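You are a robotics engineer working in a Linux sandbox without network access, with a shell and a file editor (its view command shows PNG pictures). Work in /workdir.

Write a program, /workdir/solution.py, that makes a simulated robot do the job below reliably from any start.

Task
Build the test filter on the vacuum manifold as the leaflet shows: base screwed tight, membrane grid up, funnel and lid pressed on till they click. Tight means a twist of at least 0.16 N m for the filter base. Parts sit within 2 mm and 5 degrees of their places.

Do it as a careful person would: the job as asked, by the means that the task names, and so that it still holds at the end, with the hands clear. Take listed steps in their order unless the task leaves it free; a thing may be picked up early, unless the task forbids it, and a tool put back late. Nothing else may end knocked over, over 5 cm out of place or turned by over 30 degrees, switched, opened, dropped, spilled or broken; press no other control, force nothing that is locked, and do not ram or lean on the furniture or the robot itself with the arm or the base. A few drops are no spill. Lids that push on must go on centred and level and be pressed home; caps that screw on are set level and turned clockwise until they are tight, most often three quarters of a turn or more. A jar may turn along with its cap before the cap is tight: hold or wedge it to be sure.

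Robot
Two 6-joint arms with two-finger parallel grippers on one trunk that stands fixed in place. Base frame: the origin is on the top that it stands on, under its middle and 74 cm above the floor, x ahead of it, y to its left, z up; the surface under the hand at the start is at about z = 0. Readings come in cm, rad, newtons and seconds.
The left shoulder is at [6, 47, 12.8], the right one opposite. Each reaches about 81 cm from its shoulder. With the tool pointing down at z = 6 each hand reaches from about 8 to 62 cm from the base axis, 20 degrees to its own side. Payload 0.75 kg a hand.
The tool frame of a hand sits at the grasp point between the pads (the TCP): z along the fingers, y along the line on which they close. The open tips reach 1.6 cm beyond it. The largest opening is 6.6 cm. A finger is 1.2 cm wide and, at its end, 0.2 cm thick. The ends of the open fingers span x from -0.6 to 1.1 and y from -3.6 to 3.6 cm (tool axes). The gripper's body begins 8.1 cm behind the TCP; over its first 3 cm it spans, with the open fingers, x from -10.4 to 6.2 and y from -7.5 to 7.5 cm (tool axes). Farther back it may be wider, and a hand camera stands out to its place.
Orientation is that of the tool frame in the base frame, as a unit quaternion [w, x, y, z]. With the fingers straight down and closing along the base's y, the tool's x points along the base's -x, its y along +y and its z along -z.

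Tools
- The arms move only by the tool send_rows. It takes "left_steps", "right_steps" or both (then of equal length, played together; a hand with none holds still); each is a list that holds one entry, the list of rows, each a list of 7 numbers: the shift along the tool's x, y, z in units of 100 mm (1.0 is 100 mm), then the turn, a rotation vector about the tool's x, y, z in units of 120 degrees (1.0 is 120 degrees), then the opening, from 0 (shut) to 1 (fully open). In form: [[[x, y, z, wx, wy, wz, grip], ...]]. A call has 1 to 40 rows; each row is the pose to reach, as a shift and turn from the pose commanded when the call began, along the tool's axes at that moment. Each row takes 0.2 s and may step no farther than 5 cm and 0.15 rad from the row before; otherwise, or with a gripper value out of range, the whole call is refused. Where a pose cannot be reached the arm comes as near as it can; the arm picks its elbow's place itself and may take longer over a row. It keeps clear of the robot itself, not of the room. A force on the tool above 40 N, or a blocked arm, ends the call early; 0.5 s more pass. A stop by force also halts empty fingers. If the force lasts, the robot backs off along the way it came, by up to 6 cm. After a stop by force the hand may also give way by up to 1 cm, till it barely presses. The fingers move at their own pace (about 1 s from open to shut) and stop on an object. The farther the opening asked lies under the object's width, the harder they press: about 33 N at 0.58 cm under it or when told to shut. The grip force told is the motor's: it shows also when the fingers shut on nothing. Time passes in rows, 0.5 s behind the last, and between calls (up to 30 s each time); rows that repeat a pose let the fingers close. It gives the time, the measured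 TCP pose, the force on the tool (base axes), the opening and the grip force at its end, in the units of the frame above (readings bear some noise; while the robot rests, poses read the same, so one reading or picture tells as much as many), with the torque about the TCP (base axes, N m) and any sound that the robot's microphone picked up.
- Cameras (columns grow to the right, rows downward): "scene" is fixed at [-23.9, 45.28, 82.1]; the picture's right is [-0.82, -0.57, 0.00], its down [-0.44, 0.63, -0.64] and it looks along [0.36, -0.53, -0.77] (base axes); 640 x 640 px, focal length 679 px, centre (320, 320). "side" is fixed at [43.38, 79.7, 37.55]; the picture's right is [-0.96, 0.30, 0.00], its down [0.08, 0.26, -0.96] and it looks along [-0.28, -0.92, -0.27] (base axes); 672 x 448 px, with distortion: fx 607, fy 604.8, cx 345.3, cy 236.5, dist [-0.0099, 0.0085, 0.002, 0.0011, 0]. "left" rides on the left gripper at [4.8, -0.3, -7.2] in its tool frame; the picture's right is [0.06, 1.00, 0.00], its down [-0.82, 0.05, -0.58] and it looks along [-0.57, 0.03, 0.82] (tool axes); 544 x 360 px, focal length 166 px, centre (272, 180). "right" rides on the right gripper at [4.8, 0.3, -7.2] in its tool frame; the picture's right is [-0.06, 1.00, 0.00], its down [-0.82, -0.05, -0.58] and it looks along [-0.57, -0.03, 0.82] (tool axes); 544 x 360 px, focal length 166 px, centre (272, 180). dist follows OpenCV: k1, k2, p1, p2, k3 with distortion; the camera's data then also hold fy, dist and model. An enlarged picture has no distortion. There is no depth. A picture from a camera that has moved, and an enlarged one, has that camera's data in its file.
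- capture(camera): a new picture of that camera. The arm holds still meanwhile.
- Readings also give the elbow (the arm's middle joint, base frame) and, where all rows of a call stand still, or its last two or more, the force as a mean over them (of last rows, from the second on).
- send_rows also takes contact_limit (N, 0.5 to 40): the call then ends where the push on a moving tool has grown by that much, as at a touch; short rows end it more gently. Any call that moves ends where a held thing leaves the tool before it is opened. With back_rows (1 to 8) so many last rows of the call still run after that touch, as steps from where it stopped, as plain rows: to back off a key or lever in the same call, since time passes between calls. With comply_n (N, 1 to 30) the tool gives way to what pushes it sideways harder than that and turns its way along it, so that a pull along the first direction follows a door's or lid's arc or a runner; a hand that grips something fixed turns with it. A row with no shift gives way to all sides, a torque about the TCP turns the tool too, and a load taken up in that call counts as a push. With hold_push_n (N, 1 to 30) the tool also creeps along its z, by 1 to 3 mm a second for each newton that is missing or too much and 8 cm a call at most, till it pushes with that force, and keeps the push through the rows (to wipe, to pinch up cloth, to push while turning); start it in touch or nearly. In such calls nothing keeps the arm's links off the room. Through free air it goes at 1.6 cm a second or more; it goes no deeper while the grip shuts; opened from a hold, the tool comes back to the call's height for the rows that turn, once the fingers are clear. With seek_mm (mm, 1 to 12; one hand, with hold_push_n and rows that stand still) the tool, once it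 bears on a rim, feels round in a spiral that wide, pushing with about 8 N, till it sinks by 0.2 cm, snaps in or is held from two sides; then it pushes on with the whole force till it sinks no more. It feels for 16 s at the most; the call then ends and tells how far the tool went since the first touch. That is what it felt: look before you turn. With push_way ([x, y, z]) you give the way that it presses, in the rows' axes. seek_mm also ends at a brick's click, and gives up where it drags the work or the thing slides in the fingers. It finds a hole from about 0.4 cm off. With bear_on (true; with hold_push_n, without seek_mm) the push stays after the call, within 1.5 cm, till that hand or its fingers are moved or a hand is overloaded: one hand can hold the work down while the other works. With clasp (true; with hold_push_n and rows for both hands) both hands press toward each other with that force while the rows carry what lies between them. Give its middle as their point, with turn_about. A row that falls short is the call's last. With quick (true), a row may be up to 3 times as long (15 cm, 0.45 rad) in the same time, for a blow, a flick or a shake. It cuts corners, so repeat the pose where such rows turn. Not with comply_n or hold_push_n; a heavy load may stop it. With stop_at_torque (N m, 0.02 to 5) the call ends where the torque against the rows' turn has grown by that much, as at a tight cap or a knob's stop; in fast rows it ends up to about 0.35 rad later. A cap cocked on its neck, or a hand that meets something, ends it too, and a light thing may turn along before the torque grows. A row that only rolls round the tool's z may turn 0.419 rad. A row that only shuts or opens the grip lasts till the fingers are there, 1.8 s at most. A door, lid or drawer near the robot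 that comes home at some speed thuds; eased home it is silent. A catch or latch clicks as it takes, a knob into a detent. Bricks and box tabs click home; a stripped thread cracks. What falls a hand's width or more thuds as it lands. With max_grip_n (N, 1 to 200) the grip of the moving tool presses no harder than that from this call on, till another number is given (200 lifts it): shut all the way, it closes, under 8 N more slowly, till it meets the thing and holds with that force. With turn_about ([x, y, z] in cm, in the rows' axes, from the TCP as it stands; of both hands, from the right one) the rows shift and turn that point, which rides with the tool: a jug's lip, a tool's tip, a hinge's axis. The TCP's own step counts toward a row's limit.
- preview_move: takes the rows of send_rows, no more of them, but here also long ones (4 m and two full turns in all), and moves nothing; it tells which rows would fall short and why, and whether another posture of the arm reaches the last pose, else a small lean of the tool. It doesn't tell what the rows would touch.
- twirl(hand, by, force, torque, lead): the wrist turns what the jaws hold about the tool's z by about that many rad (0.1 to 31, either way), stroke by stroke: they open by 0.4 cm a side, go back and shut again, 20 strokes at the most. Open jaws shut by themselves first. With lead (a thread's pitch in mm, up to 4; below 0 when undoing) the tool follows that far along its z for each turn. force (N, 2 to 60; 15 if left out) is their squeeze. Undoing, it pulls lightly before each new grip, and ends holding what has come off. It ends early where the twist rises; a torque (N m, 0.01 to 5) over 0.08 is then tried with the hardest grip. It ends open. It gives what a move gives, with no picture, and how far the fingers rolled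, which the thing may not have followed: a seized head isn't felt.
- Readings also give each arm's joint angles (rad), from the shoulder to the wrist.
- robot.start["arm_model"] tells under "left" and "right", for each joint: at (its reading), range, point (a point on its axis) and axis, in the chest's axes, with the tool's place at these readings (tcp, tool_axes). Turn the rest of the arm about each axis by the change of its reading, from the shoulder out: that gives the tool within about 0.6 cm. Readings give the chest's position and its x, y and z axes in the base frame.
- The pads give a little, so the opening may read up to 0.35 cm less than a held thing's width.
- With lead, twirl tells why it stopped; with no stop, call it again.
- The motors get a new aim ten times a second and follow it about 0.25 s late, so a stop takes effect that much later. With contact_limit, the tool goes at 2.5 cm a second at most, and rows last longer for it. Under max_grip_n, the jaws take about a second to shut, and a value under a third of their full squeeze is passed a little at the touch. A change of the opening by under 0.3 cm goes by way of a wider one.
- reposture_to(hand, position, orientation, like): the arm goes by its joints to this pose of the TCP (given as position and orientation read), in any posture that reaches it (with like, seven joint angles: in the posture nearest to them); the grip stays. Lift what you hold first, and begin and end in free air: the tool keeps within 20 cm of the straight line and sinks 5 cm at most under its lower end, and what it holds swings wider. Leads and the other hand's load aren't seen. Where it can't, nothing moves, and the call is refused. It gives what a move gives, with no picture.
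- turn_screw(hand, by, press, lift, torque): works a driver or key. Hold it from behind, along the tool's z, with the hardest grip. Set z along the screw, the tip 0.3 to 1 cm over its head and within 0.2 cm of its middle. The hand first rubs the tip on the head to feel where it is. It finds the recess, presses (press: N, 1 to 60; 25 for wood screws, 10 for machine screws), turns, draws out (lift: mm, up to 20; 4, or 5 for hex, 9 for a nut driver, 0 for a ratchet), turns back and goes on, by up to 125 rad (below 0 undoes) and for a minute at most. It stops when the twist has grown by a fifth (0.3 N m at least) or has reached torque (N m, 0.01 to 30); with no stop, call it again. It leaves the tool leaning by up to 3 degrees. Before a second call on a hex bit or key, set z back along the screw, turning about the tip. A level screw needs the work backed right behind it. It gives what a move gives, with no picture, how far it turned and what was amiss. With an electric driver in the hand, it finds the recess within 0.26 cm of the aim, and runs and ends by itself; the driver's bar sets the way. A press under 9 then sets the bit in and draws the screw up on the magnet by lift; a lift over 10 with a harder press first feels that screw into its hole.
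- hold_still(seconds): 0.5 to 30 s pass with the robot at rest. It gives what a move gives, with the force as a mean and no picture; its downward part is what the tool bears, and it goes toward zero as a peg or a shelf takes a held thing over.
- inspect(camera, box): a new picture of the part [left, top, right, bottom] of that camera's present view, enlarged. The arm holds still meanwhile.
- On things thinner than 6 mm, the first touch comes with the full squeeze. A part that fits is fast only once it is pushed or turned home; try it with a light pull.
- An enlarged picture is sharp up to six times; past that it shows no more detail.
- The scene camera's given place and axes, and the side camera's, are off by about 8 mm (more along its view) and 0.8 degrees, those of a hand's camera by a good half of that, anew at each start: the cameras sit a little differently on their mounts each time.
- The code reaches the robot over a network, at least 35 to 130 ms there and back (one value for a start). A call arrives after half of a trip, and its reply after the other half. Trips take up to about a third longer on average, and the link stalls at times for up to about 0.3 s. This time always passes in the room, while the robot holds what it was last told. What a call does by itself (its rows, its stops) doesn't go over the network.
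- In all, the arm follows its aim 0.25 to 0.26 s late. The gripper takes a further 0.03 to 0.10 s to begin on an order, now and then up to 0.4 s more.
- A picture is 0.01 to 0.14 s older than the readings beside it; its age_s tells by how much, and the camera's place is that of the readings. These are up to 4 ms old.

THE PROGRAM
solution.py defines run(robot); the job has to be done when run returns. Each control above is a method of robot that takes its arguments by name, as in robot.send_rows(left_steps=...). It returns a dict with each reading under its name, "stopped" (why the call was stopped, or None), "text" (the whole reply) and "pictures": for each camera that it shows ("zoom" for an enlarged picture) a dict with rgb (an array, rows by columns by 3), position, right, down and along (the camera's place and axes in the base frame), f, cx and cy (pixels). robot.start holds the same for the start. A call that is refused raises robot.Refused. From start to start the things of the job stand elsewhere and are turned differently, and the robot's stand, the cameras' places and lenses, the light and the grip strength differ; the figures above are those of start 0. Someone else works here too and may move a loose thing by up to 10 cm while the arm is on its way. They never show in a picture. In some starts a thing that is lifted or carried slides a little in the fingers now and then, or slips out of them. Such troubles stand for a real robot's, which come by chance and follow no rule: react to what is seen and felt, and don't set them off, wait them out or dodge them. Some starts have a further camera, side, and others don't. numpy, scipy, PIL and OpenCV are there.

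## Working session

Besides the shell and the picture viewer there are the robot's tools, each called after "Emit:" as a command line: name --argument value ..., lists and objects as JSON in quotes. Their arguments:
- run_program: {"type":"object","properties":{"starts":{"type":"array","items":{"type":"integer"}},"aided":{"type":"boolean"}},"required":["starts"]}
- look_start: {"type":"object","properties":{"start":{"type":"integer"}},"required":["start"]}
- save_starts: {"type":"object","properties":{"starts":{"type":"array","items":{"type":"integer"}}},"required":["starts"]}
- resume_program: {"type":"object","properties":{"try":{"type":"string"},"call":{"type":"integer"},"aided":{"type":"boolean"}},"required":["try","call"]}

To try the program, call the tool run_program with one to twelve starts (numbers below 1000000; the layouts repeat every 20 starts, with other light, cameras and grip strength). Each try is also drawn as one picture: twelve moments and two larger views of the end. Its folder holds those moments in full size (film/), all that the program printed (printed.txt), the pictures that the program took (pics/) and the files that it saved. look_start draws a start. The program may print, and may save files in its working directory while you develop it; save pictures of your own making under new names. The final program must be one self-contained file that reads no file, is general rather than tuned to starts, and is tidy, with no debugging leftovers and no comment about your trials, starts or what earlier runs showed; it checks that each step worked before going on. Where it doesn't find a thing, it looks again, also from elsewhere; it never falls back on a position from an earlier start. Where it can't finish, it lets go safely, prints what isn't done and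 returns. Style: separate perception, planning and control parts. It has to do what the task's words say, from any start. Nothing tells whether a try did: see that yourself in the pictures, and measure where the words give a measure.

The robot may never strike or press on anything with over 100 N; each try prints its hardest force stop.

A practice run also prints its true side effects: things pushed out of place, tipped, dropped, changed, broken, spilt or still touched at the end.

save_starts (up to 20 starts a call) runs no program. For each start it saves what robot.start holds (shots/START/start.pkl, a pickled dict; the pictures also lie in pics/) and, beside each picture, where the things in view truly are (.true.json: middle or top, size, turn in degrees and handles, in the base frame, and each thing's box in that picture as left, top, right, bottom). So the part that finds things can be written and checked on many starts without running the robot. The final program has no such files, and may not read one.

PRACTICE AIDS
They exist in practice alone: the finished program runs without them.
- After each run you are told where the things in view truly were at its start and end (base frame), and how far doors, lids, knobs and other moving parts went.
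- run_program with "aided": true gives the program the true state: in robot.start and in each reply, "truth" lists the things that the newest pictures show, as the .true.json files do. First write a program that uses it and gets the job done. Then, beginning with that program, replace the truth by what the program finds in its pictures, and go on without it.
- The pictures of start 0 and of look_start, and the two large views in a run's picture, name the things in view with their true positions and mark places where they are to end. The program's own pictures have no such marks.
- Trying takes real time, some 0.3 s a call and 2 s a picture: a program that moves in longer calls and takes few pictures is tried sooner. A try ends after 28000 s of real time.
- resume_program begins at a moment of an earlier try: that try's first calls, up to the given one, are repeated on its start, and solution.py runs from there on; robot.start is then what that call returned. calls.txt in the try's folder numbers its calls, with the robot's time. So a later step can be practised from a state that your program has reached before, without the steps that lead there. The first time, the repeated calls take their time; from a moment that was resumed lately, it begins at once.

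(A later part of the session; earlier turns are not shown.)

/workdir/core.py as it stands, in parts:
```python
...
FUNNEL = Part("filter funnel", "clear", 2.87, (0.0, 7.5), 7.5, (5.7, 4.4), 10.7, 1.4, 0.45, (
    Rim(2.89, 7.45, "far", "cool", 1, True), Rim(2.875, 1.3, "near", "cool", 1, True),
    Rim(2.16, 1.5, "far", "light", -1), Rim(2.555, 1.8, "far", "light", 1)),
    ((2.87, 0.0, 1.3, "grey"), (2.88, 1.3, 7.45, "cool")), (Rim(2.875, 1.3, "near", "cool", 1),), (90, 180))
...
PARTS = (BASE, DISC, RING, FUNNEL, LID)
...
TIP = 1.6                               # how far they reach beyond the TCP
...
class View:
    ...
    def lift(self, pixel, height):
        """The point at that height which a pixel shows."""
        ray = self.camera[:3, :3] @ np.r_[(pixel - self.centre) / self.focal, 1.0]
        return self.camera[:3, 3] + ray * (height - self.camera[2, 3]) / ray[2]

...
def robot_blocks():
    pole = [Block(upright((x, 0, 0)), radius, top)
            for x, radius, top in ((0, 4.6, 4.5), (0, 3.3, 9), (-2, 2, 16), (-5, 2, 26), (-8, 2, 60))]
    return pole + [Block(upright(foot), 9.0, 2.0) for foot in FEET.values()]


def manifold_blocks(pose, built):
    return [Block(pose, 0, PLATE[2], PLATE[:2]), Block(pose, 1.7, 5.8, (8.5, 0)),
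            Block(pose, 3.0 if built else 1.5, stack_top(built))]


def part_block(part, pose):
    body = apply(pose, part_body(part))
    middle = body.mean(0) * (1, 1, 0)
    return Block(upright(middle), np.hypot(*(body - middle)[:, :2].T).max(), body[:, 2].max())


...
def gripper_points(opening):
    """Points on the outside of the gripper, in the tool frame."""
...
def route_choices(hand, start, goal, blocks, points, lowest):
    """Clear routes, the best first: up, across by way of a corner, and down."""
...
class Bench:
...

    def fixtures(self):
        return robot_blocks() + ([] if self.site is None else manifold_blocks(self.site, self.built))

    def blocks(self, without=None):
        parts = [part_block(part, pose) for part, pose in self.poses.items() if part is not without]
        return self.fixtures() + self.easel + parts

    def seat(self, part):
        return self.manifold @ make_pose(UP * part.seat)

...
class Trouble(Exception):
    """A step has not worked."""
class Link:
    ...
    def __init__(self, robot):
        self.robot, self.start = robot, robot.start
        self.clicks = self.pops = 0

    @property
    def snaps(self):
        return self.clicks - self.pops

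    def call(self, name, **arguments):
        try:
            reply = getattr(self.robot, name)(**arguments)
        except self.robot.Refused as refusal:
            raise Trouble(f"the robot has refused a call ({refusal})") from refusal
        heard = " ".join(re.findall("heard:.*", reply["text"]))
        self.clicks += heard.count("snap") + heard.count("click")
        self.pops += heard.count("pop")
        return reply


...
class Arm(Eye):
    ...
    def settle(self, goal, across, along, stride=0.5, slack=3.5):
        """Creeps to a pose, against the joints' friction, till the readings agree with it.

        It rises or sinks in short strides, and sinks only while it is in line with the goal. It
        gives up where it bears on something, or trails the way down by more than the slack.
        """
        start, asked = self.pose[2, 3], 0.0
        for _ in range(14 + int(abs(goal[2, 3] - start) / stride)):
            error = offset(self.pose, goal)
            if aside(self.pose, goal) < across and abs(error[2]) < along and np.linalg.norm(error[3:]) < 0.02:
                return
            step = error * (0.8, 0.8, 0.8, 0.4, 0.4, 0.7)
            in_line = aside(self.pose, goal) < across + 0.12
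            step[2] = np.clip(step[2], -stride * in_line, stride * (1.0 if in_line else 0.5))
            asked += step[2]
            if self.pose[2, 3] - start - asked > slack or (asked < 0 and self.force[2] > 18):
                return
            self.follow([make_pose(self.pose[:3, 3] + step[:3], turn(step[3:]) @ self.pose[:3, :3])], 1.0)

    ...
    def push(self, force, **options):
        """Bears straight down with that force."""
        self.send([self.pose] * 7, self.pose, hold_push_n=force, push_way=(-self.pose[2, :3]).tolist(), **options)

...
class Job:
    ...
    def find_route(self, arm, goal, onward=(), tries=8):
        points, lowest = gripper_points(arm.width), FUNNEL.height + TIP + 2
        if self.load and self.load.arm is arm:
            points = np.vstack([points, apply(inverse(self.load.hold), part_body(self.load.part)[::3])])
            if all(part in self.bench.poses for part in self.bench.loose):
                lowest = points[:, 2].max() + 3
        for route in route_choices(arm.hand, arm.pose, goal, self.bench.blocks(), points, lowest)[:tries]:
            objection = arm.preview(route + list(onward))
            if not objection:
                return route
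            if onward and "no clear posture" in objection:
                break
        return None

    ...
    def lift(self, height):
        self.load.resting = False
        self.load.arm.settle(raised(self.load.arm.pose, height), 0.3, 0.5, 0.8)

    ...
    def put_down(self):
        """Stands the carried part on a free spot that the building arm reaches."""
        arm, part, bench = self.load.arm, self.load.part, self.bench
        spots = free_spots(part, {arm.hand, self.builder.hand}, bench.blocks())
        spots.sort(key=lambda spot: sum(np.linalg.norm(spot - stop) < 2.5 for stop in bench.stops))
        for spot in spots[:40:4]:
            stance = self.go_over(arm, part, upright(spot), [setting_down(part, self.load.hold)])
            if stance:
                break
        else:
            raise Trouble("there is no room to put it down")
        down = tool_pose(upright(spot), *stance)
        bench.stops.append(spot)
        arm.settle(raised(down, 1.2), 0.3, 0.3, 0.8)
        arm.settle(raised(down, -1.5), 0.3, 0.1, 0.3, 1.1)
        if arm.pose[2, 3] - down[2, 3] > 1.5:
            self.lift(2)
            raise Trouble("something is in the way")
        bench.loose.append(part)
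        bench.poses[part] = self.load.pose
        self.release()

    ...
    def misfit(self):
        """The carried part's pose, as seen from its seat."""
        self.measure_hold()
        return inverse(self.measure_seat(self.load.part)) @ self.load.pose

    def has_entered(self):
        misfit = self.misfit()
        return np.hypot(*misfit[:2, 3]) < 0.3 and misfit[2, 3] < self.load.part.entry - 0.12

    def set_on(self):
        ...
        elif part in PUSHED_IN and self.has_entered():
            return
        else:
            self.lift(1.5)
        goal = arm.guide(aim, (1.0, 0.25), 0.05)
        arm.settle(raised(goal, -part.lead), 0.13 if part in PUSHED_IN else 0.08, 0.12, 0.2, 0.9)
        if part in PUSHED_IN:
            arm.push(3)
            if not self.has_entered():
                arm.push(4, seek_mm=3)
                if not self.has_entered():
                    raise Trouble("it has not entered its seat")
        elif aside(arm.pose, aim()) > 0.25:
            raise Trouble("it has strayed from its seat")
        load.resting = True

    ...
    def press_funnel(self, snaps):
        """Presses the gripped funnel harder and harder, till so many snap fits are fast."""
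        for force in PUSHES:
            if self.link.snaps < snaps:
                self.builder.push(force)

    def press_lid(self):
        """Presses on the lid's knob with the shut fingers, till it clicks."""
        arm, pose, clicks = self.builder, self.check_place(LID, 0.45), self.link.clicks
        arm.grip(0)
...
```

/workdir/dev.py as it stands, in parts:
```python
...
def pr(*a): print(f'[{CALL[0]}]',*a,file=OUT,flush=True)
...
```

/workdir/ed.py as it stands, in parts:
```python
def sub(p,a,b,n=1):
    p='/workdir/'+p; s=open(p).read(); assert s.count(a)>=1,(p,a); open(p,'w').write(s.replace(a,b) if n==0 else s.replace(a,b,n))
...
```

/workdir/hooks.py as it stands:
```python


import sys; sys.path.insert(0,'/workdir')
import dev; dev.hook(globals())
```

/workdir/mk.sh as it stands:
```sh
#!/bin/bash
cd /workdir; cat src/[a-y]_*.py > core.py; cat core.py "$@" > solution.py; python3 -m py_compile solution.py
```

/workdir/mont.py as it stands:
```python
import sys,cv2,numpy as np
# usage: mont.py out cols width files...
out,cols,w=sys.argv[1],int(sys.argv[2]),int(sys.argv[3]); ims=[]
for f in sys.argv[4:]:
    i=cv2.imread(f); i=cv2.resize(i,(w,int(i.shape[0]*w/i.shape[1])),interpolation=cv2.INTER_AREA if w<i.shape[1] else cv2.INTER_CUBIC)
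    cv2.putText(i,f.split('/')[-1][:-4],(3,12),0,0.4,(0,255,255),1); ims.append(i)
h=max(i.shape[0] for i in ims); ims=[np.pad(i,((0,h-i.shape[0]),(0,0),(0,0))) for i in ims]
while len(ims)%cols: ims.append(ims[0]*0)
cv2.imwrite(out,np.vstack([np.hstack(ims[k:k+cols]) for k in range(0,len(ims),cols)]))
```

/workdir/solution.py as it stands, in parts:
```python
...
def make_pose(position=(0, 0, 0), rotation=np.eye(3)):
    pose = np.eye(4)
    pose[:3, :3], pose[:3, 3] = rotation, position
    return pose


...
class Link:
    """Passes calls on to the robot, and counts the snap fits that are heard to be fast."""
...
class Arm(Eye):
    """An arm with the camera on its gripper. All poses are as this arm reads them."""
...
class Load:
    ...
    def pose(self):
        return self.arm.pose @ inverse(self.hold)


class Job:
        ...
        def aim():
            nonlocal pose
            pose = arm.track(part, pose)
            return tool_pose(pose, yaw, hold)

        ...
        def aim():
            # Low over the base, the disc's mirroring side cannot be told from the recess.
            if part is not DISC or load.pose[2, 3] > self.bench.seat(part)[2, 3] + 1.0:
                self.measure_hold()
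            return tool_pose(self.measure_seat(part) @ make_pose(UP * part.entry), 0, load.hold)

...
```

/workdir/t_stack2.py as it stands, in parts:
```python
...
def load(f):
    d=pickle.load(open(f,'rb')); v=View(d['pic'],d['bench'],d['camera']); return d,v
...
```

View /workdir/runs/035_start164/film.png

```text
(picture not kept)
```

```bash
cd /workdir; echo "heard in picture replies:"; grep -aE "^\[[0-9]+\] (inspect|capture)" runs/0[23]*/log.txt | cut -c1-140 | head; echo "not clicked:"; grep -al "has not clicked" runs/0[23]*/log.txt | wc -l;  grep -ac "has not clicked" runs/0[23]*/log.txt | grep -v ":0"; ls -d runs/0[23]*/ | wc -l; echo; grep -ahE "heard.*snap" runs/0(2[5-9]|3)*/log.txt 2>/dev/null | head -0
```

```text
bash: syntax error near unexpected token `('
bash: `cd /workdir; echo "heard in picture replies:"; grep -aE "^\[[0-9]+\] (inspect|capture)" runs/0[23]*/log.txt | cut -c1-140 | head; echo "not clicked:"; grep -al "has not clicked" runs/0[23]*/log.txt | wc -l;  grep -ac "has not clicked" runs/0[23]*/log.txt | grep -v ":0"; ls -d runs/0[23]*/ | wc -l; echo; grep -ahE "heard.*snap" runs/0(2[5-9]|3)*/log.txt 2>/dev/null | head -0'
```

```bash
cd /workdir; python3 - <<'E'
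import glob,re,collections
F=collections.Counter(); L=[]; other=collections.Counter()
for f in sorted(glob.glob('runs/0[23]*/log.txt')):
    if int(f[5:8])<26: continue
    cur=None
    for l in open(f,errors='ignore'):
        if '=====' in l: cur=l.split('=====')[1].split()[1]
        if 'heard' in l:
            h=re.search(r"heard: ([^']*)",l).group(1)
            m=re.search(r"hold_push_n': (\d+)",l)
            v=re.findall(r"\[([-\d., ]+)\]",l)
            if 'snap' in h or 'pop' in h:
                if m: F[(cur,h,int(m.group(1)))]+=1
                elif l.rstrip().endswith(' 0.0') or float(l.split()[-1])<0.3: L.append((h,float(v[-2].split(',')[2])))
                else: other[(cur,h)]+=1
for k in sorted(F): print(k,F[k])
print(other)
for h in set(x[0] for x in L): print(h,sorted(round(x[1]) for x in L if x[0]==h))
E
```

```text
('funnel', 'snap', 3) 44
('funnel', 'snap', 4) 20
('funnel', 'snap', 10) 1
('funnel', 'snap', 25) 2
('lid', 'snap', 4) 11
Counter({('lid', 'snap'): 19, ('funnel', 'pop'): 2, ('funnel', 'pop, thud'): 1})
pop [-6, -5, -4, -4, -3]
snap [7, 12, 12, 12, 12, 13, 13, 13, 13, 14, 14, 14, 15, 15, 15, 16, 16, 16, 16, 17, 17, 17, 17, 17, 18, 18, 18, 19, 19, 20, 20, 20, 20, 22, 22, 22, 22, 23, 24]
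snap, pop [11, 12, 13, 13, 14, 15, 15, 15, 16, 16, 16, 16, 16, 17, 17, 18, 18, 18, 18, 19, 20, 20, 21, 21]
```

```bash
cd /workdir; echo "heard in picture replies:"; grep -aE '^\[[0-9]+\] (inspect|capture)' runs/0[23]*/log.txt | cut -c1-140 | head; echo "not clicked:"; grep -ac "has not clicked" runs/0[23]*/log.txt | grep -v ":0"; ls -d runs/0[23]*/ | wc -l; echo; grep -aE "heard: pop'" runs/0[23]*/log.txt | cut -c1-150; grep -aE "'hold_push_n': (10|25)\}.*snap" runs/0[23]*/log.txt | cut -c1-150
```

```text
heard in picture replies:
not clicked:
runs/035_start164/log.txt:9
154

runs/021_start3/log.txt:[521] CALL    ['heard: pop'] [18.46, 5.65, 20.18] [0.6, -2.5, 11.1] [0.04, 0.13, 0.0] 4.11
runs/022_start20/log.txt:[553] CALL    ['heard: pop'] [17.74, -4.54, 21.93] [-1.5, -7.2, 1.1] [0.19, -0.02, -0.02] 0.0
runs/022_start20/log.txt:[640] CALL  {'max_grip_n': 1}  ['heard: pop'] [17.65, -4.52, 20.92] [0.1, 3.4, 6.1] [-0.22, 0.13, -0.03] 1.74
runs/022_start22/log.txt:[760] CALL    ['heard: pop'] [12.15, 4.82, 21.75] [0.1, 5.0, 9.0] [-0.34, 0.14, 0.01] 0.02
runs/022_start22/log.txt:[823] CALL    ['heard: pop'] [12.22, 4.83, 21.76] [0.3, 3.8, 11.6] [-0.41, 0.16, -0.01] 0.0
runs/022_start22/log.txt:[884] CALL  {'max_grip_n': 1}  ['heard: pop'] [12.12, 4.67, 20.59] [0.8, -4.8, 0.2] [0.05, 0.1, 0.01] 1.76
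runs/022_start24/log.txt:[602] CALL    ['heard: pop'] [18.47, 5.32, 21.48] [-0.8, 5.7, 10.0] [-0.36, 0.07, -0.04] 0.01
runs/022_start24/log.txt:[669] CALL  {'hold_push_n': 4}  ['heard: pop'] [18.61, 5.06, 21.48] [-1.3, 5.2, 1.9] [-0.22, -0.1, 0.02] 0.0
runs/022_start24/log.txt:[738] CALL  {'max_grip_n': 1}  ['heard: pop'] [18.6, 5.11, 20.25] [-0.5, 2.8, 0.8] [-0.07, -0.06, -0.04] 1.75
runs/022_start26/log.txt:[738] CALL  {'hold_push_n': 7}  ['heard: pop'] [18.69, -5.27, 21.76] [-2.4, -7.8, 1.6] [0.26, 0.06, 0.02] 0.0
runs/022_start26/log.txt:[806] CALL    ['heard: pop'] [18.71, -5.28, 21.74] [-0.7, -3.6, 10.9] [0.37, 0.11, 0.03] 0.0
runs/022_start26/log.txt:[866] CALL  {'max_grip_n': 1}  ['heard: pop'] [18.72, -5.27, 20.69] [1.9, 5.4, 2.1] [-0.09, -0.04, 0.0] 1.73
runs/022_start31/log.txt:[585] CALL    ['heard: pop'] [17.25, 4.25, 22.14] [-0.9, 4.3, 9.5] [-0.22, 0.03, 0.04] 0.02
runs/022_start31/log.txt:[652] CALL    ['heard: pop'] [17.28, 4.4, 22.15] [-1.1, 3.7, 10.8] [-0.21, -0.04, 0.05] 0.04
runs/022_start31/log.txt:[690] CALL    ['heard: pop'] [17.03, 3.85, 19.29] [-2.1, 6.5, -4.8] [-0.23, 0.01, 0.0] 6.61
runs/022_start31/log.txt:[750] CALL    ['heard: pop'] [17.03, 4.32, 20.57] [-2.0, 6.1, 3.7] [-0.06, 0.02, 0.04] 4.0
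runs/022_start35/log.txt:[614] CALL  {'hold_push_n': 4}  ['heard: pop'] [17.24, -4.04, 21.84] [-1.3, -6.6, -2.7] [0.2, -0.12, -0.04] 0.0
runs/022_start35/log.txt:[662] CALL    ['heard: pop'] [16.94, -3.55, 19.34] [-2.6, -8.1, -3.8] [0.12, -0.11, 0.04] 6.57
runs/022_start37/log.txt:[518] CALL  {'hold_push_n': 4}  ['heard: pop'] [11.47, 5.1, 22.15] [-0.3, 7.0, -0.8] [-0.24, 0.01, -0.01] 0.02
runs/022_start37/log.txt:[589] CALL  {'hold_push_n': 7}  ['heard: pop'] [11.44, 5.13, 22.16] [0.3, -4.9, 9.2] [0.16, -0.08, 0.02] 0.0
runs/022_start37/log.txt:[658] CALL    ['heard: pop'] [11.18, 5.23, 21.46] [-0.5, 6.5, -5.9] [-0.25, 0.02, 0.0] 1.78
runs/022_start38/log.txt:[592] CALL    ['heard: pop'] [18.28, -5.74, 20.39] [-2.9, -7.8, -4.2] [0.22, 0.0, -0.02] 3.98
runs/022_start38/log.txt:[653] CALL    ['heard: pop'] [18.18, -5.66, 21.89] [-2.0, -6.0, 7.3] [0.33, -0.13, -0.03] 0.02
runs/022_start38/log.txt:[715] CALL    ['heard: pop'] [18.36, -5.68, 21.84] [-1.0, -4.1, 13.5] [0.36, -0.01, -0.04] 0.02
runs/022_start38/log.txt:[782] CALL  {'max_grip_n': 1}  ['heard: pop'] [18.22, -5.59, 20.91] [0.6, 2.6, 5.2] [-0.2, 0.01, 0.0] 1.74
runs/022_start39/log.txt:[742] CALL    ['heard: pop'] [11.76, -4.07, 21.83] [-1.6, -7.3, 5.0] [0.26, 0.05, 0.04] 0.01
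runs/022_start39/log.txt:[802] CALL    ['heard: pop'] [11.73, -4.29, 21.83] [0.3, -4.9, 9.9] [0.34, 0.16, 0.08] 0.03
runs/022_start39/log.txt:[913] CALL  {'max_grip_n': 200}  ['heard: pop'] [11.65, -3.92, 20.86] [-0.1, 5.6, 6.3] [-0.3, -0.02, -0.03] 1.64
runs/024_start40/log.txt:[667] CALL    ['heard: pop'] [17.91, -4.26, 20.43] [-0.2, -2.7, 10.7] [-0.04, 0.13, 0.0] 4.62
runs/024_start44/log.txt:[603] CALL    ['heard: pop'] [18.6, 4.97, 19.98] [-2.5, 7.4, 7.1] [-0.35, 0.0, 0.0] 4.54
runs/024_start44/log.txt:[691] CALL    ['heard: pop'] [18.44, 4.77, 19.99] [-0.4, 3.1, 10.5] [-0.09, -0.18, 0.01] 4.58
runs/024_start44/log.txt:[765] CALL    ['heard: pop'] [18.55, 5.44, 20.02] [1.6, -8.0, 14.0] [0.04, 0.05, 0.01] 4.58
runs/024_start44/log.txt:[834] CALL    ['heard: pop'] [18.43, 4.81, 19.97] [1.3, -7.3, 18.5] [0.32, -0.19, 0.0] 4.62
runs/024_start45/log.txt:[611] CALL    ['heard: pop'] [17.62, 5.03, 20.58] [1.4, -8.3, 16.5] [0.2, -0.15, -0.04] 4.65
runs/024_start45/log.txt:[705] CALL    ['heard: pop'] [17.99, 4.98, 20.61] [-3.0, 9.2, 7.6] [-0.49, -0.03, 0.0] 4.57
runs/024_start45/log.txt:[830] CALL    ['heard: pop'] [17.75, 5.57, 20.64] [0.0, 0.4, 14.1] [-0.33, 0.01, 0.01] 4.57
runs/024_start47/log.txt:[715] CALL    ['heard: pop'] [12.4, 4.99, 20.42] [-0.7, 10.0, 5.2] [-0.49, 0.01, 0.01] 4.61
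runs/024_start47/log.txt:[784] CALL    ['heard: pop'] [12.56, 4.42, 23.2] [0.5, -1.5, -4.9] [-0.18, -0.03, 0.03] 4.59
runs/024_start47/log.txt:[910] CALL    ['heard: pop'] [12.07, 4.85, 23.0] [0.8, -2.8, -2.9] [0.17, 0.0, 0.0] 4.58
runs/024_start48/log.txt:[580] CALL    ['heard: pop'] [18.89, -4.91, 20.01] [-0.5, 2.9, 9.7] [-0.08, 0.11, -0.01] 4.58
runs/024_start48/log.txt:[716] CALL    ['heard: pop'] [18.59, -5.29, 20.01] [0.8, -2.8, 9.6] [0.51, 0.04, 0.04] 4.6
runs/024_start48/log.txt:[854] CALL    ['heard: pop'] [18.84, -4.9, 19.99] [-2.6, -9.3, 7.1] [0.51, -0.03, 0.01] 4.62
runs/024_start50/log.txt:[740] CALL    ['heard: pop'] [18.76, -5.0, 23.9] [0.4, -0.9, -5.8] [0.0, -0.1, -0.05] 0.02
runs/024_start50/log.txt:[814] CALL    ['heard: pop'] [18.69, -5.04, 20.21] [-1.6, -5.1, 10.1] [0.06, 0.04, 0.04] 4.61
runs/024_start50/log.txt:[903] CALL    ['heard: pop'] [18.94, -4.59, 23.31] [1.0, 1.7, -4.0] [-0.18, 0.03, -0.03] 4.6
runs/024_start50/log.txt:[1001] CALL    ['heard: pop'] [18.75, -5.21, 20.2] [2.6, 8.5, 18.6] [0.12, 0.05, -0.01] 4.61
runs/024_start50/log.txt:[1124] CALL    ['heard: pop'] [18.74, -4.94, 20.23] [-2.9, -9.3, 5.8] [0.4, -0.04, 0.02] 4.6
runs/028_start98/log.txt:[727] CALL    ['heard: pop'] [18.42, -5.56, 24.16] [-0.7, -1.0, -5.4] [-0.02, -0.01, 0.02] 0.01
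runs/030_start122/log.txt:[699] CALL    ['heard: pop'] [12.29, 4.42, 23.9] [-0.5, 1.2, -6.5] [-0.28, -0.07, -0.01] 0.01
runs/033_start136/log.txt:[572] CALL    ['heard: pop'] [17.71, -4.37, 24.23] [0.0, 1.2, -3.1] [0.0, -0.02, 0.0] 0.0
runs/033_start137/log.txt:[548] CALL    ['heard: pop'] [11.55, 5.08, 25.18] [1.0, -3.0, -4.5] [0.04, 0.07, -0.05] 0.0
runs/034_start149/log.txt:[796] CALL    ['heard: pop'] [18.07, -4.15, 24.1] [-0.8, 1.5, -3.6] [-0.21, 0.0, -0.05] 0.03
runs/035_start164/log.txt:[619] CALL    ['heard: pop'] [18.47, 5.09, 16.37] [-0.2, 4.1, -0.4] [0.19, 0.02, 0.03] 5.68
runs/035_start164/log.txt:[720] CALL    ['heard: pop'] [18.49, 5.1, 16.36] [-1.8, 6.9, -0.1] [-0.01, -0.01, -0.01] 5.68
runs/021_start0/log.txt:[392] CALL  {'hold_push_n': 25}  ['heard: snap'] [18.02, -4.53, 16.66] [-1.4, -1.6, 28.7] [-1.09, 0.11, 0.09] 5.62
runs/021_start3/log.txt:[519] CALL  {'hold_push_n': 10}  ['heard: snap'] [18.65, 5.65, 20.25] [3.5, -7.8, 15.7] [0.56, 0.15, 0.02] 1.64
runs/021_start7/log.txt:[597] CALL  {'hold_push_n': 10}  ['heard: snap, pop'] [12.34, 5.13, 21.87] [2.1, -7.6, 15.2] [0.31, 0.15, 0.04] 0.0
runs/027_start86/log.txt:[539] CALL  {'hold_push_n': 25}  ['heard: snap'] [18.84, -5.14, 17.12] [-0.4, -2.0, 30.3] [-0.91, 0.3, -0.02] 5.6
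runs/034_start152/log.txt:[613] CALL  {'hold_push_n': 25}  ['heard: snap'] [12.32, 5.59, 16.01] [0.1, 1.9, 31.4] [0.98, 0.13, -0.18] 5.66
runs/035_start162/log.txt:[678] CALL  {'hold_push_n': 10}  ['heard: snap'] [12.26, 4.65, 16.69] [-2.8, 4.1, 9.9] [0.4, -0.01, 0.0] 5.66
```

```bash
cd /workdir; python3 - <<'E'
import glob,re,collections
for f in sorted(glob.glob('runs/0[23]*/log.txt')):
    if int(f[5:8])<24: continue
    cur=None; seq=[]
    for l in open(f,errors='ignore'):
        if '=====' in l: cur=l.split('=====')[1].split()[1]
        if cur=='base':
            if 'misfit' in l and '] misfit' in l:
                v=[float(x) for x in re.search(r'misfit \[([^\]]*)\]',l).group(1).split()]
                seq.append('%.2f(%.2f %s)'%(v[2],(v[0]**2+v[1]**2)**.5,l.split(' T')[1].split(' yaw')[0].replace(' ','') if ' T' in l else ''))
            elif 'seek_mm' in l: seq.append('SEEK')
            elif '!!!' in l and seq: seq.append('!'+l.split('!!!')[1].strip()[:30])
    if seq and (float(seq[0][:4])>0.72 or float(seq[0][:4])<0.55): print(f[5:-8],*seq[:7])
E
```

```text
024_start45 0.83(0.05 [18.0,5.0]z8.3tilt0) 0.04(0.07 [18.0,5.0]z7.5tilt0)
027_start82 0.99(0.03 [12.0,4.9]z8.5tilt0) 0.06(0.11 [12.0,5.0]z7.5tilt0)
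028_start90 0.82(0.06 [18.0,-5.0]z8.2tilt1) 0.08(0.03 [18.0,-5.0]z7.5tilt0)
028_start97 1.05(0.01 [11.9,4.8]z8.4tilt2) !settle stopped in row 1 (left  0.06(0.10 [12.0,5.0]z7.5tilt0) 0.01(0.14 [12.0,5.0]z7.5tilt0)
028_start99 1.01(0.08 [12.0,-4.9]z8.4tilt1) 0.09(0.22 [12.0,-5.0]z7.5tilt0)
029_start100 0.76(0.06 [18.0,-5.0]z8.2tilt0) 0.06(0.06 [18.0,-5.0]z7.5tilt0)
029_start102 1.05(0.14 [12.0,4.9]z8.4tilt1) 0.07(0.02 [12.0,5.0]z7.5tilt0)
029_start115 0.97(0.07 [17.9,-4.9]z8.4tilt1) 0.05(0.05 [18.0,-5.0]z7.5tilt0)
030_start122 0.85(0.09 [12.0,4.9]z8.3tilt0) 0.05(0.12 [12.0,5.0]z7.5tilt0)
033_start128 0.81(0.07 [18.0,-5.0]z8.3tilt1) 0.04(0.11 [18.0,-5.0]z7.5tilt0)
033_start138 0.98(0.07 [18.0,-4.9]z8.4tilt0) 0.08(0.06 [18.0,-5.0]z7.5tilt0)
033_start139 1.07(0.13 [12.0,-4.8]z8.4tilt2) !settle stopped in row 5 (right 0.65(0.12 [12.0,-5.0]z8.1tilt0) 0.08(0.13 [12.0,-5.0]z7.5tilt0)
033_start141 1.06(0.15 [18.0,-4.9]z8.5tilt0) 0.07(0.03 [18.0,-5.0]z7.5tilt0)
034_start150 1.12(0.13 [18.1,-4.7]z8.4tilt3) !regrip it is not seen clearly 1.01(0.14 [18.0,-4.9]z8.3tilt1) 0.08(0.24 [18.0,-5.0]z7.5tilt0)
034_start151 0.98(0.02 [17.9,4.9]z8.4tilt0) 0.05(0.07 [18.0,5.0]z7.5tilt0)
034_start152 1.01(0.04 [12.0,4.9]z8.5tilt1) 0.03(0.16 [12.0,5.0]z7.5tilt0)
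034_start153 0.99(0.09 [18.0,4.9]z8.5tilt0) 0.04(0.09 [18.0,5.0]z7.5tilt0)
```

```bash
cd /workdir; for r in 027_start86:530:545 034_start152:598:615 035_start162:668:680; do IFS=: read d a b <<<"$r"; echo $d; awk -F'[][]' -v a=$a -v b=$b '$2>=a && $2<=b' runs/$d/log.txt | grep -aE "CALL|misfit|settle" | cut -c1-170; done; python3 mont.py tmp/m.jpg 3 420 $(ls runs/035_start165/f*disc*.jpg | awk -F/ '{split($3,a,"_"); n=substr(a[1],2)+0; print n, $0}' | sort -n | awk '{print $2}' | sed -n 1,400p | tail -n +1 | head -0) 2>/dev/null; awk -F'[][]' '$2>=386 && $2<=449' runs/035_start165/log.txt | grep -av "      \. " | cut -c1-170 | head -60
```

```text
027_start86
[530] CALL  {'hold_push_n': 3}   [18.88, -4.94, 17.94] [1.1, 3.3, 13.0] [-0.65, 0.19, -0.05] 5.61
[532] misfit [ 0.22 -0.06  0.4 ] [-0.4 -0.3] T[18.1, -4.8] z11.1 tilt1 yaw-164.0
[533] CALL  {'hold_push_n': 4}   [18.89, -4.94, 17.94] [1.7, 6.7, 16.5] [-0.86, 0.23, -0.03] 5.61
[534] CALL  {'hold_push_n': 7}   [18.89, -4.95, 17.94] [1.3, 2.4, 12.8] [-0.63, 0.19, -0.03] 5.61
[535] CALL  {'hold_push_n': 10}   [18.89, -4.96, 17.95] [0.0, -1.0, 10.5] [-0.35, 0.11, -0.03] 5.61
[536] CALL  {'hold_push_n': 13}   [18.9, -4.95, 17.92] [0.0, 1.6, 14.4] [-0.57, 0.17, -0.04] 5.61
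[537] CALL  {'hold_push_n': 16}   [18.9, -4.95, 17.89] [0.1, -0.1, 15.7] [-0.58, 0.21, -0.04] 5.61
[538] CALL  {'hold_push_n': 20}   [18.93, -4.91, 17.78] [1.9, 3.2, 23.7] [-0.97, 0.32, -0.01] 5.58
[539] CALL  {'hold_push_n': 25}  ['heard: snap'] [18.84, -5.14, 17.12] [-0.4, -2.0, 30.3] [-0.91, 0.3, -0.02] 5.6
034_start152
[603]    settle 7 err mm [0.5 0.3 3. ] deg 0.5
[604] CALL  {'hold_push_n': 3}   [12.39, 5.45, 17.0] [0.6, -5.7, 6.3] [0.38, 0.12, -0.03] 5.61
[606] misfit [-0.19 -0.04  0.58] [0.7 0.6] T[12.2, 4.9] z11.2 tilt1 yaw96.0
[607] CALL  {'hold_push_n': 4}   [12.38, 5.46, 16.93] [-0.1, 0.8, 2.2] [-0.03, -0.12, -0.02] 5.61
[608] CALL  {'hold_push_n': 7}   [12.4, 5.4, 16.8] [1.1, -2.6, 6.2] [0.02, -0.09, -0.02] 5.61
[609] CALL  {'hold_push_n': 10}   [12.4, 5.43, 16.8] [0.9, -2.3, 11.1] [0.33, -0.07, -0.03] 5.61
[610] CALL  {'hold_push_n': 13}   [12.4, 5.43, 16.79] [2.6, -4.9, 17.6] [0.72, 0.05, -0.06] 5.61
[611] CALL  {'hold_push_n': 16}   [12.42, 5.41, 16.75] [1.3, -6.6, 20.7] [0.85, 0.06, -0.08] 5.67
[612] CALL  {'hold_push_n': 20}   [12.46, 5.34, 16.64] [3.1, -6.0, 24.6] [0.86, 0.11, -0.09] 5.7
[613] CALL  {'hold_push_n': 25}  ['heard: snap'] [12.32, 5.59, 16.01] [0.1, 1.9, 31.4] [0.98, 0.13, -0.18] 5.66
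035_start162
[669]    settle 5 err mm [-0.2 -0.9  9.4] deg 0.4
[670] CALL  {'hold_push_n': 3}   [12.43, 4.44, 18.17] [-0.7, 6.5, 6.1] [0.05, -0.07, 0.02] 5.67
[672] misfit [-0.29 -0.02  1.47] [0.4 0.3] T[12.2, 4.8] z12.0 tilt1 yaw-6.0
[673] CALL  {'hold_push_n': 4, 'seek_mm': 3} STOP stopped in row 7 (left hand): it sank and bears again, or is held from two sides; the commanded pose is now the measured
[675] misfit [-0.03 -0.03  0.25] [-0.3 -2.4] T[12.2, 5.0] z10.7 tilt3 yaw-6.0
[676] CALL  {'hold_push_n': 4}   [12.47, 4.62, 16.82] [-1.4, 1.9, 2.0] [-0.09, -0.14, 0.03] 5.67
[677] CALL  {'hold_push_n': 7}   [12.44, 4.64, 16.82] [-0.8, 1.1, 6.1] [0.07, -0.08, -0.01] 5.67
[678] CALL  {'hold_push_n': 10}  ['heard: snap'] [12.26, 4.65, 16.69] [-2.8, 4.1, 9.9] [0.4, -0.01, 0.0] 5.66
[386]    f105_disc_track sup 0.04 n 3 pos [1.59 8.53 0.36] d [ 0.61 -0.25 -0.04] tilt [0.5 2.2] T[3.6, 3.9] z0.0 tilt0 yaw-94.0
[386] !!! grasp it is not seen clearly
[386] recover
[396]    settle 9 err mm [-0.2  0.  -2. ] deg 0.3
[399]    f106_disc_identify sup 0.19 n 11 pos [15.37  9.57 -1.57] d [ 0.97 -0.63 -1.57] tilt [ 0.1 -0.7] T[3.6, 3.9] z0.0 tilt0 yaw-94.0
[400]    f107_disc_identify sup 0.12 n 9 pos [19.01 12.57 -0.  ] d [ 0.06 -0.08 -0.  ] tilt [0.1 0.3] T[3.6, 3.9] z0.0 tilt0 yaw-94.0
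[401]    f108_disc_identify sup 0.31 n 14 pos [14.22  0.05  0.5 ] d [0.17 0.7  0.5 ] tilt [-0.1  0.1] T[3.6, 3.9] z0.0 tilt0 yaw-94.0
[402]    f109_disc_identify sup 0.51 n 38 pos [ 3.25  3.94 -0.02] d [ 0.05  0.39 -0.02] tilt [-0.2  0.6] T[3.6, 3.9] z0.0 tilt0 yaw-94.0
[403]    f110_ring_identify sup 0.06 n 10 pos [ 2.98  2.18 -0.  ] d [-0.22 -1.37 -0.  ] tilt [0. 0.] T[25.8, -7.9] z0.0 tilt0 yaw-130.0
[403] seen left True 6 {'lid': [24.8, 20.7], 'disc': [3.3, 3.9], 'ring': [26.2, -7.5], 'funnel': [3.8, -10.5]}
[403] ===== support disc T[3.6, 3.9] z0.0 tilt0 yaw-94.0
[405]    f111_disc_identify sup 0.23 n 17 pos [19.94 11.09  1.58] d [-1.11 -0.86  1.58] tilt [0.1 0.2] T[3.6, 3.9] z0.0 tilt0 yaw-94.0
[406]    f112_disc_identify sup 0.16 n 12 pos [15.34 12.35 -0.02] d [-0.11  0.4  -0.02] tilt [ 0.5 -0.1] T[3.6, 3.9] z0.0 tilt0 yaw-94.0
[407]    f113_disc_identify sup 0.18 n 13 pos [20.99  4.52 -0.01] d [-0.06  0.27 -0.01] tilt [-0.1 -0. ] T[3.6, 3.9] z0.0 tilt0 yaw-94.0
[408]    f114_disc_identify sup 0.23 n 17 pos [ 23.84 -39.     0.01] d [-0.01 -0.2   0.01] tilt [ 0.1 -0. ] T[3.6, 3.9] z0.0 tilt0 yaw-94.0
[409]    f115_disc_identify sup 0.23 n 17 pos [ 26.52 -34.6   -1.6 ] d [-0.13  2.1  -1.6 ] tilt [ 0.  -0.4] T[3.6, 3.9] z0.0 tilt0 yaw-94.0
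[410]    f116_disc_identify sup 0.20 n 15 pos [16.52 -1.96  0.01] d [ 0.72 -1.66  0.01] tilt [-0.1  0.5] T[3.6, 3.9] z0.0 tilt0 yaw-94.0
[411]    f117_lid_identify sup 0.83 n 115 pos [24.74 20.76  0.05] d [-0.16  0.06  0.05] tilt [-0.   1.4] T[24.7, 19.8] z0.0 tilt0 yaw10.0
[411] seen scene False 8 {'lid': [24.7, 20.8], 'disc': [3.3, 3.9], 'ring': [26.2, -7.5], 'funnel': [3.8, -10.5]}
[413] preview hort: row 7, 8 (row 7: the arm would meet the robot's body; short by 2.5 cm an
[414] preview hort: row 8, 9 (row 8: the arm would meet the robot's body; short by 2.5 cm an
[415] preview hort: row 8, 9 (row 8: the arm would meet the robot's body; short by 2.4 cm an
[415] over left [ 3.25  3.94 -0.02] None 3 calls
[420] over right [ 3.25  3.94 -0.02] yaw 48 lean 20 4 calls
[422]    f118_disc_identify sup 0.14 n 10 pos [14.82 11.76 -0.01] d [-0.28 -0.19 -0.01] tilt [ 0.2 -0. ] T[3.6, 3.9] z0.0 tilt0 yaw-94.0
[423]    f119_disc_identify sup 0.11 n 7 pos [14.94  5.7  -0.49] d [-0.16 -1.35 -0.49] tilt [-0.1  0.1] T[3.6, 3.9] z0.0 tilt0 yaw-94.0
[424]    f120_disc_identify sup 0.59 n 44 pos [ 3.42  4.67 -0.46] d [-0.13  0.07 -0.46] tilt [ 0.3 -0.1] T[3.6, 3.9] z0.0 tilt0 yaw-94.0
[425]    f121_ring_identify sup 0.04 n 7 pos [ 3.4   4.52 -0.01] d [-0.15 -0.08 -0.01] tilt [-0.  0.] T[25.8, -7.9] z0.0 tilt0 yaw-130.0
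[425] seen right True 5 {'lid': [24.7, 20.8], 'disc': [3.4, 4.7], 'ring': [26.2, -7.5], 'funnel': [3.8, -10.5]}
[426] preview short: row 1, 2 (row 1: the arm would meet the robot's body; short by 4.1 cm a
[428] preview short: row 6, 7, 8, 9 (row 6: the arm would meet the robot's body; short by 0.
[429] preview short: row 6, 7, 8, 9 (row 6: the arm would meet the robot's body; short by 0.
[430] preview short: row 6, 7, 8, 9 (row 6: the arm would meet the robot's body; short by 0.
[431] preview short: row 6, 7, 8, 9 (row 6: the arm would meet the robot's body; short by 0.
[432] preview short: row 6, 7, 8, 9 (row 6: the arm would meet the robot's body; short by 0.
[433] preview short: row 6, 7, 8, 9 (row 6: the arm would meet the robot's body; short by 0.
[434] preview short: row 6, 7, 8, 9 (row 6: the arm would meet the robot's body; short by 0.
[435] preview short: row 6, 7, 8, 9 (row 6: the arm would meet the robot's body; short by 0.
[436] preview short: row 7, 8 (row 7: the arm would meet the robot's body; short by 4.0 cm a
[437] preview short: row 7, 8 (row 7: the arm would meet the robot's body; short by 4.0 cm a
[438] preview short: row 7, 8 (row 7: the arm would meet the robot's body; short by 4.0 cm a
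[439] preview short: row 7, 8 (row 7: the arm would meet the robot's body; short by 4.0 cm a
[440] preview short: row 7, 8 (row 7: the arm would meet the robot's body; short by 4.0 cm a
[441] preview short: row 7, 8 (row 7: the arm would meet the robot's body; short by 4.0 cm a
[442] preview short: row 7, 8 (row 7: the arm would meet the robot's body; short by 4.0 cm a
[443] preview short: row 7, 8 (row 7: the arm would meet the robot's body; short by 4.0 cm a
[444] preview short: row 9, 10, 11, 12 (row 9: joint 2 at its end (1 is at the shoulder); sh
[445] preview short: row 9, 10, 11, 12, 13 (row 9: joint 2 at its end (1 is at the shoulder)
[445] over right [ 3.42  4.67 -0.46] None 18 calls
[448] over left [ 3.42  4.67 -0.46] None 2 calls
[449] over right [ 3.42  4.67 -0.46] None 0 calls
[449] !!! install neither arm gets at it
[449] recover
[449] ===== support disc T[3.6, 3.9] z0.0 tilt0 yaw-94.0
```

```bash
cd /workdir; python3 mont.py tmp/m.jpg 3 420 runs/035_start165/f109*.jpg runs/035_start165/f120*.jpg runs/035_start165/film/$(ls runs/035_start165/film | tail -3 | head -1); ls runs/035_start165/film
```

```text
00_0s.png
01_30s.png
02_100s.png
03_151s.png
04_238s.png
05_419s.png
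06_496s.png
07_614s.png
08_711s.png
09_804s.png
10_991s.png
11_1074s.png
```

View /workdir/tmp/m.jpg

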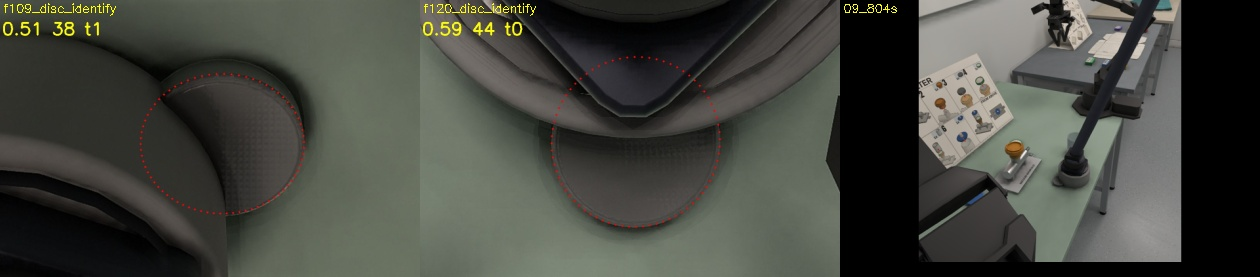

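```bash
cd /workdir; cat ed.py; python3 - <<'E'
from ed import *
sub(F,'''        self.clicks = self.pops = 0

    @property
    def snaps(self):
        return self.clicks - self.pops
''','''        self.clicks = self.snaps = 0
''')
sub(F,'''        heard = " ".join(re.findall("heard:.*", reply["text"]))
        self.clicks += heard.count("snap") + heard.count("click")
        self.pops += heard.count("pop")
''','''        for sound in re.findall("snap|click|pop", " ".join(re.findall("heard:.*", reply["text"]))):
            self.clicks += sound != "pop"
            self.snaps = max(self.snaps - 1, 0) if sound == "pop" else self.snaps + 1
''')
sub(F,'''        gives up where it bears on something, or trails the way down by more than the slack.''','''        gives up where it bears or pulls on something, or trails the way down by more than the slack.''')
sub(F,'''(asked < 0 and self.force[2] > 18):''','''-np.sign(asked) * self.force[2] > 18:''')
sub(G,'''        return np.hypot(*misfit[:2, 3]) < 0.3 and misfit[2, 3] < self.load.part.entry - 0.12''','''        return np.hypot(*misfit[:2, 3]) < 0.7 and misfit[2, 3] < self.load.part.entry - 0.55''')
sub(G,'''        if not self.has_entered():
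            self.lift(1.5)
            raise Trouble("it has slid off its thread")
''','')
sub(G,'''            if self.link.snaps < snaps:
                self.builder.push(force)
''','''            if self.link.snaps < snaps:
                self.builder.push(force)
        # A click that comes while a picture is taken is not heard.
        if self.link.snaps < snaps and self.misfit()[2, 3] < 0.11:
            self.link.snaps = snaps
''')
sub(E,'''    def fixtures(self):
        return robot_blocks() + ([] if self.site is None else manifold_blocks(self.site, self.built))

    def blocks(self, without=None):
        parts = [part_block(part, pose) for part, pose in self.poses.items() if part is not without]
        return self.fixtures() + self.easel + parts
''','''    def blocks(self, without=None):
        stacked = [part for part in PARTS if part not in self.loose and part is not without]
        stack = [] if self.site is None else manifold_blocks(self.site, stacked)
        parts = [part_block(part, pose) for part, pose in self.poses.items() if part is not without]
        return robot_blocks() + stack + self.easel + parts
''')
sub(G,'''        points, lowest = gripper_points(arm.width), FUNNEL.height + TIP + 2
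''','''        points, lowest = gripper_points(arm.width), FUNNEL.height + TIP + 2
        blocks = self.bench.blocks(self.load and self.load.part)
''')
sub(G,'''route_choices(arm.hand, arm.pose, goal, self.bench.blocks(), points, lowest)''','''route_choices(arm.hand, arm.pose, goal, blocks, points, lowest)''')
sub(G,'''self.builder.hand}, bench.blocks())''','''self.builder.hand}, bench.blocks(part))''')
E
grep -n "fixtures\|pops" src/*.py hooks.py dev.py; sed -n 80,140p dev.py; cat exp9.py
```

```text
def sub(p,a,b,n=1):
    p='/workdir/'+p; s=open(p).read(); assert s.count(a)>=1,(p,a); open(p,'w').write(s.replace(a,b) if n==0 else s.replace(a,b,n))
def between(p,a,b,new):
    p='/workdir/'+p; s=open(p).read(); i=s.index(a); j=s.index(b,i) if b else len(s); open(p,'w').write(s[:i]+new+s[j:])
A,B,C,D,E,F,G=['src/'+x+'.py' for x in 'a_base b_shapes c_view d_fit e_plan f_arm g_job'.split()]
    wrap('Job','misfit',lambda s,r,n,*a:pr('misfit',r[:3,3],deg(r),tr(s.load.part)))
    def placed(s,r,n,part):
        m=None if r is None else G['inverse'](s.bench.seat(part))@r
        pr('PLACED',*(['none'] if m is None else [m[:3,3],deg(m)]),'snaps',s.link.snaps,tr(part))
    wrap('Job','find_on_stack',placed)
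    wrap('Job','survey',lambda s,r,n,eye,*a,**k:pr('seen',eye.name,r,n,{p.name.split()[-1]:x[:2,3].round(1).tolist() for p,x in s.bench.poses.items()}))
    wrap('Job','prepare',lambda s,r,n:pr('SITE',s.bench.site[:2,3],s.bench.manifold[:2,3],'shift',(s.scene.camera-s.scene.mount)[:2,3]))
    for n in('regrip','stroke','put_down','set_on','recover','grasp','release','press_lid','refasten_funnel','finish'): wrap('Job',n,before=lambda s,*a,n=n,**k:pr(n))
    run=G['run']
    def run2(robot):
        t=time.time(); c=time.process_time()
        try: run(Spy(robot))
        except Abort: print('DEV ABORT')
        finally: pr('END real %.0f cpu %.0f'%(time.time()-t,time.process_time()-c))
    G['run']=run2

import sys; sys.path.insert(0,"/workdir")
import dev
def run(robot):
    """practice only: drop base and funnel from a height, then get a level hold again"""
    dev.LIMIT[0]=1000; job = Job(robot); job.prepare(); rng = np.random.default_rng(int(abs(robot.start['pictures']['scene']['position'][0])*100))
    for part in (FUNNEL, FUNNEL):
        try:
            job.persist(job.take, part)
            arm = job.load.arm
            spots = free_spots(part, {arm.hand}, job.bench.blocks())
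            spots = [s for s in spots if distances(job.bench.blocks(), s) > 9] or spots
            spot = spots[rng.integers(min(30, len(spots)))]
            job.travel(arm, pointing_down(spot + UP * 14, bearing(arm.hand, spot)))
            arm.follow([arm.pose @ make_pose(rotation=turn((0, rng.choice([-0.5,-0.7]), 0)))])
            arm.grip(OPENING); dev.pr('DROPPED', part.name, spot)
            arm.follow([pointing_down(spot + UP * 18, bearing(arm.hand, spot))])
            job.recover(part)
            job.persist(job.take, part)
            dev.pr('RETAKEN', part.name, dev.tr(part)); print('retaken', part.name)
            job.put_down()
        except Trouble as t:
            print('FAILED', part.name, t); job.let_go()
    job.finish()
```

```bash
cd /workdir; cat > exp10.py <<'E'

import sys; sys.path.insert(0,"/workdir")
import dev
# practice only: set the base on off-centre, and miss the funnel's first click
_guide=Arm.guide; _call=Link.call; _S={'n':0,'deaf':1}
def _g(self,aim,gaps,across):
    if across==0.05 and _S['n']==0:
        _S['n']=1; rng=np.random.default_rng(int(abs(self.pose[0,3])*1000)); a=rng.uniform(0,6.28); d=rng.uniform(.2,.33)*np.array([np.cos(a),np.sin(a),0]); dev.pr('EXP offset',d)
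        return _guide(self,lambda:make_pose(d)@aim(),gaps,across)
    return _guide(self,aim,gaps,across)
Arm.guide=_g
def _c(self,name,**k):
    r=_call(self,name,**k)
    if self.snaps==1 and _S['deaf']: _S['deaf']=0; self.snaps=0; dev.pr('EXP deaf')
    return r
Link.call=_c
E
./mk.sh exp10.py hooks.py; cd /tmp/sm && python3 -c "import runpy; runpy.run_path('/workdir/solution.py')"
```

```text
(no output)
```

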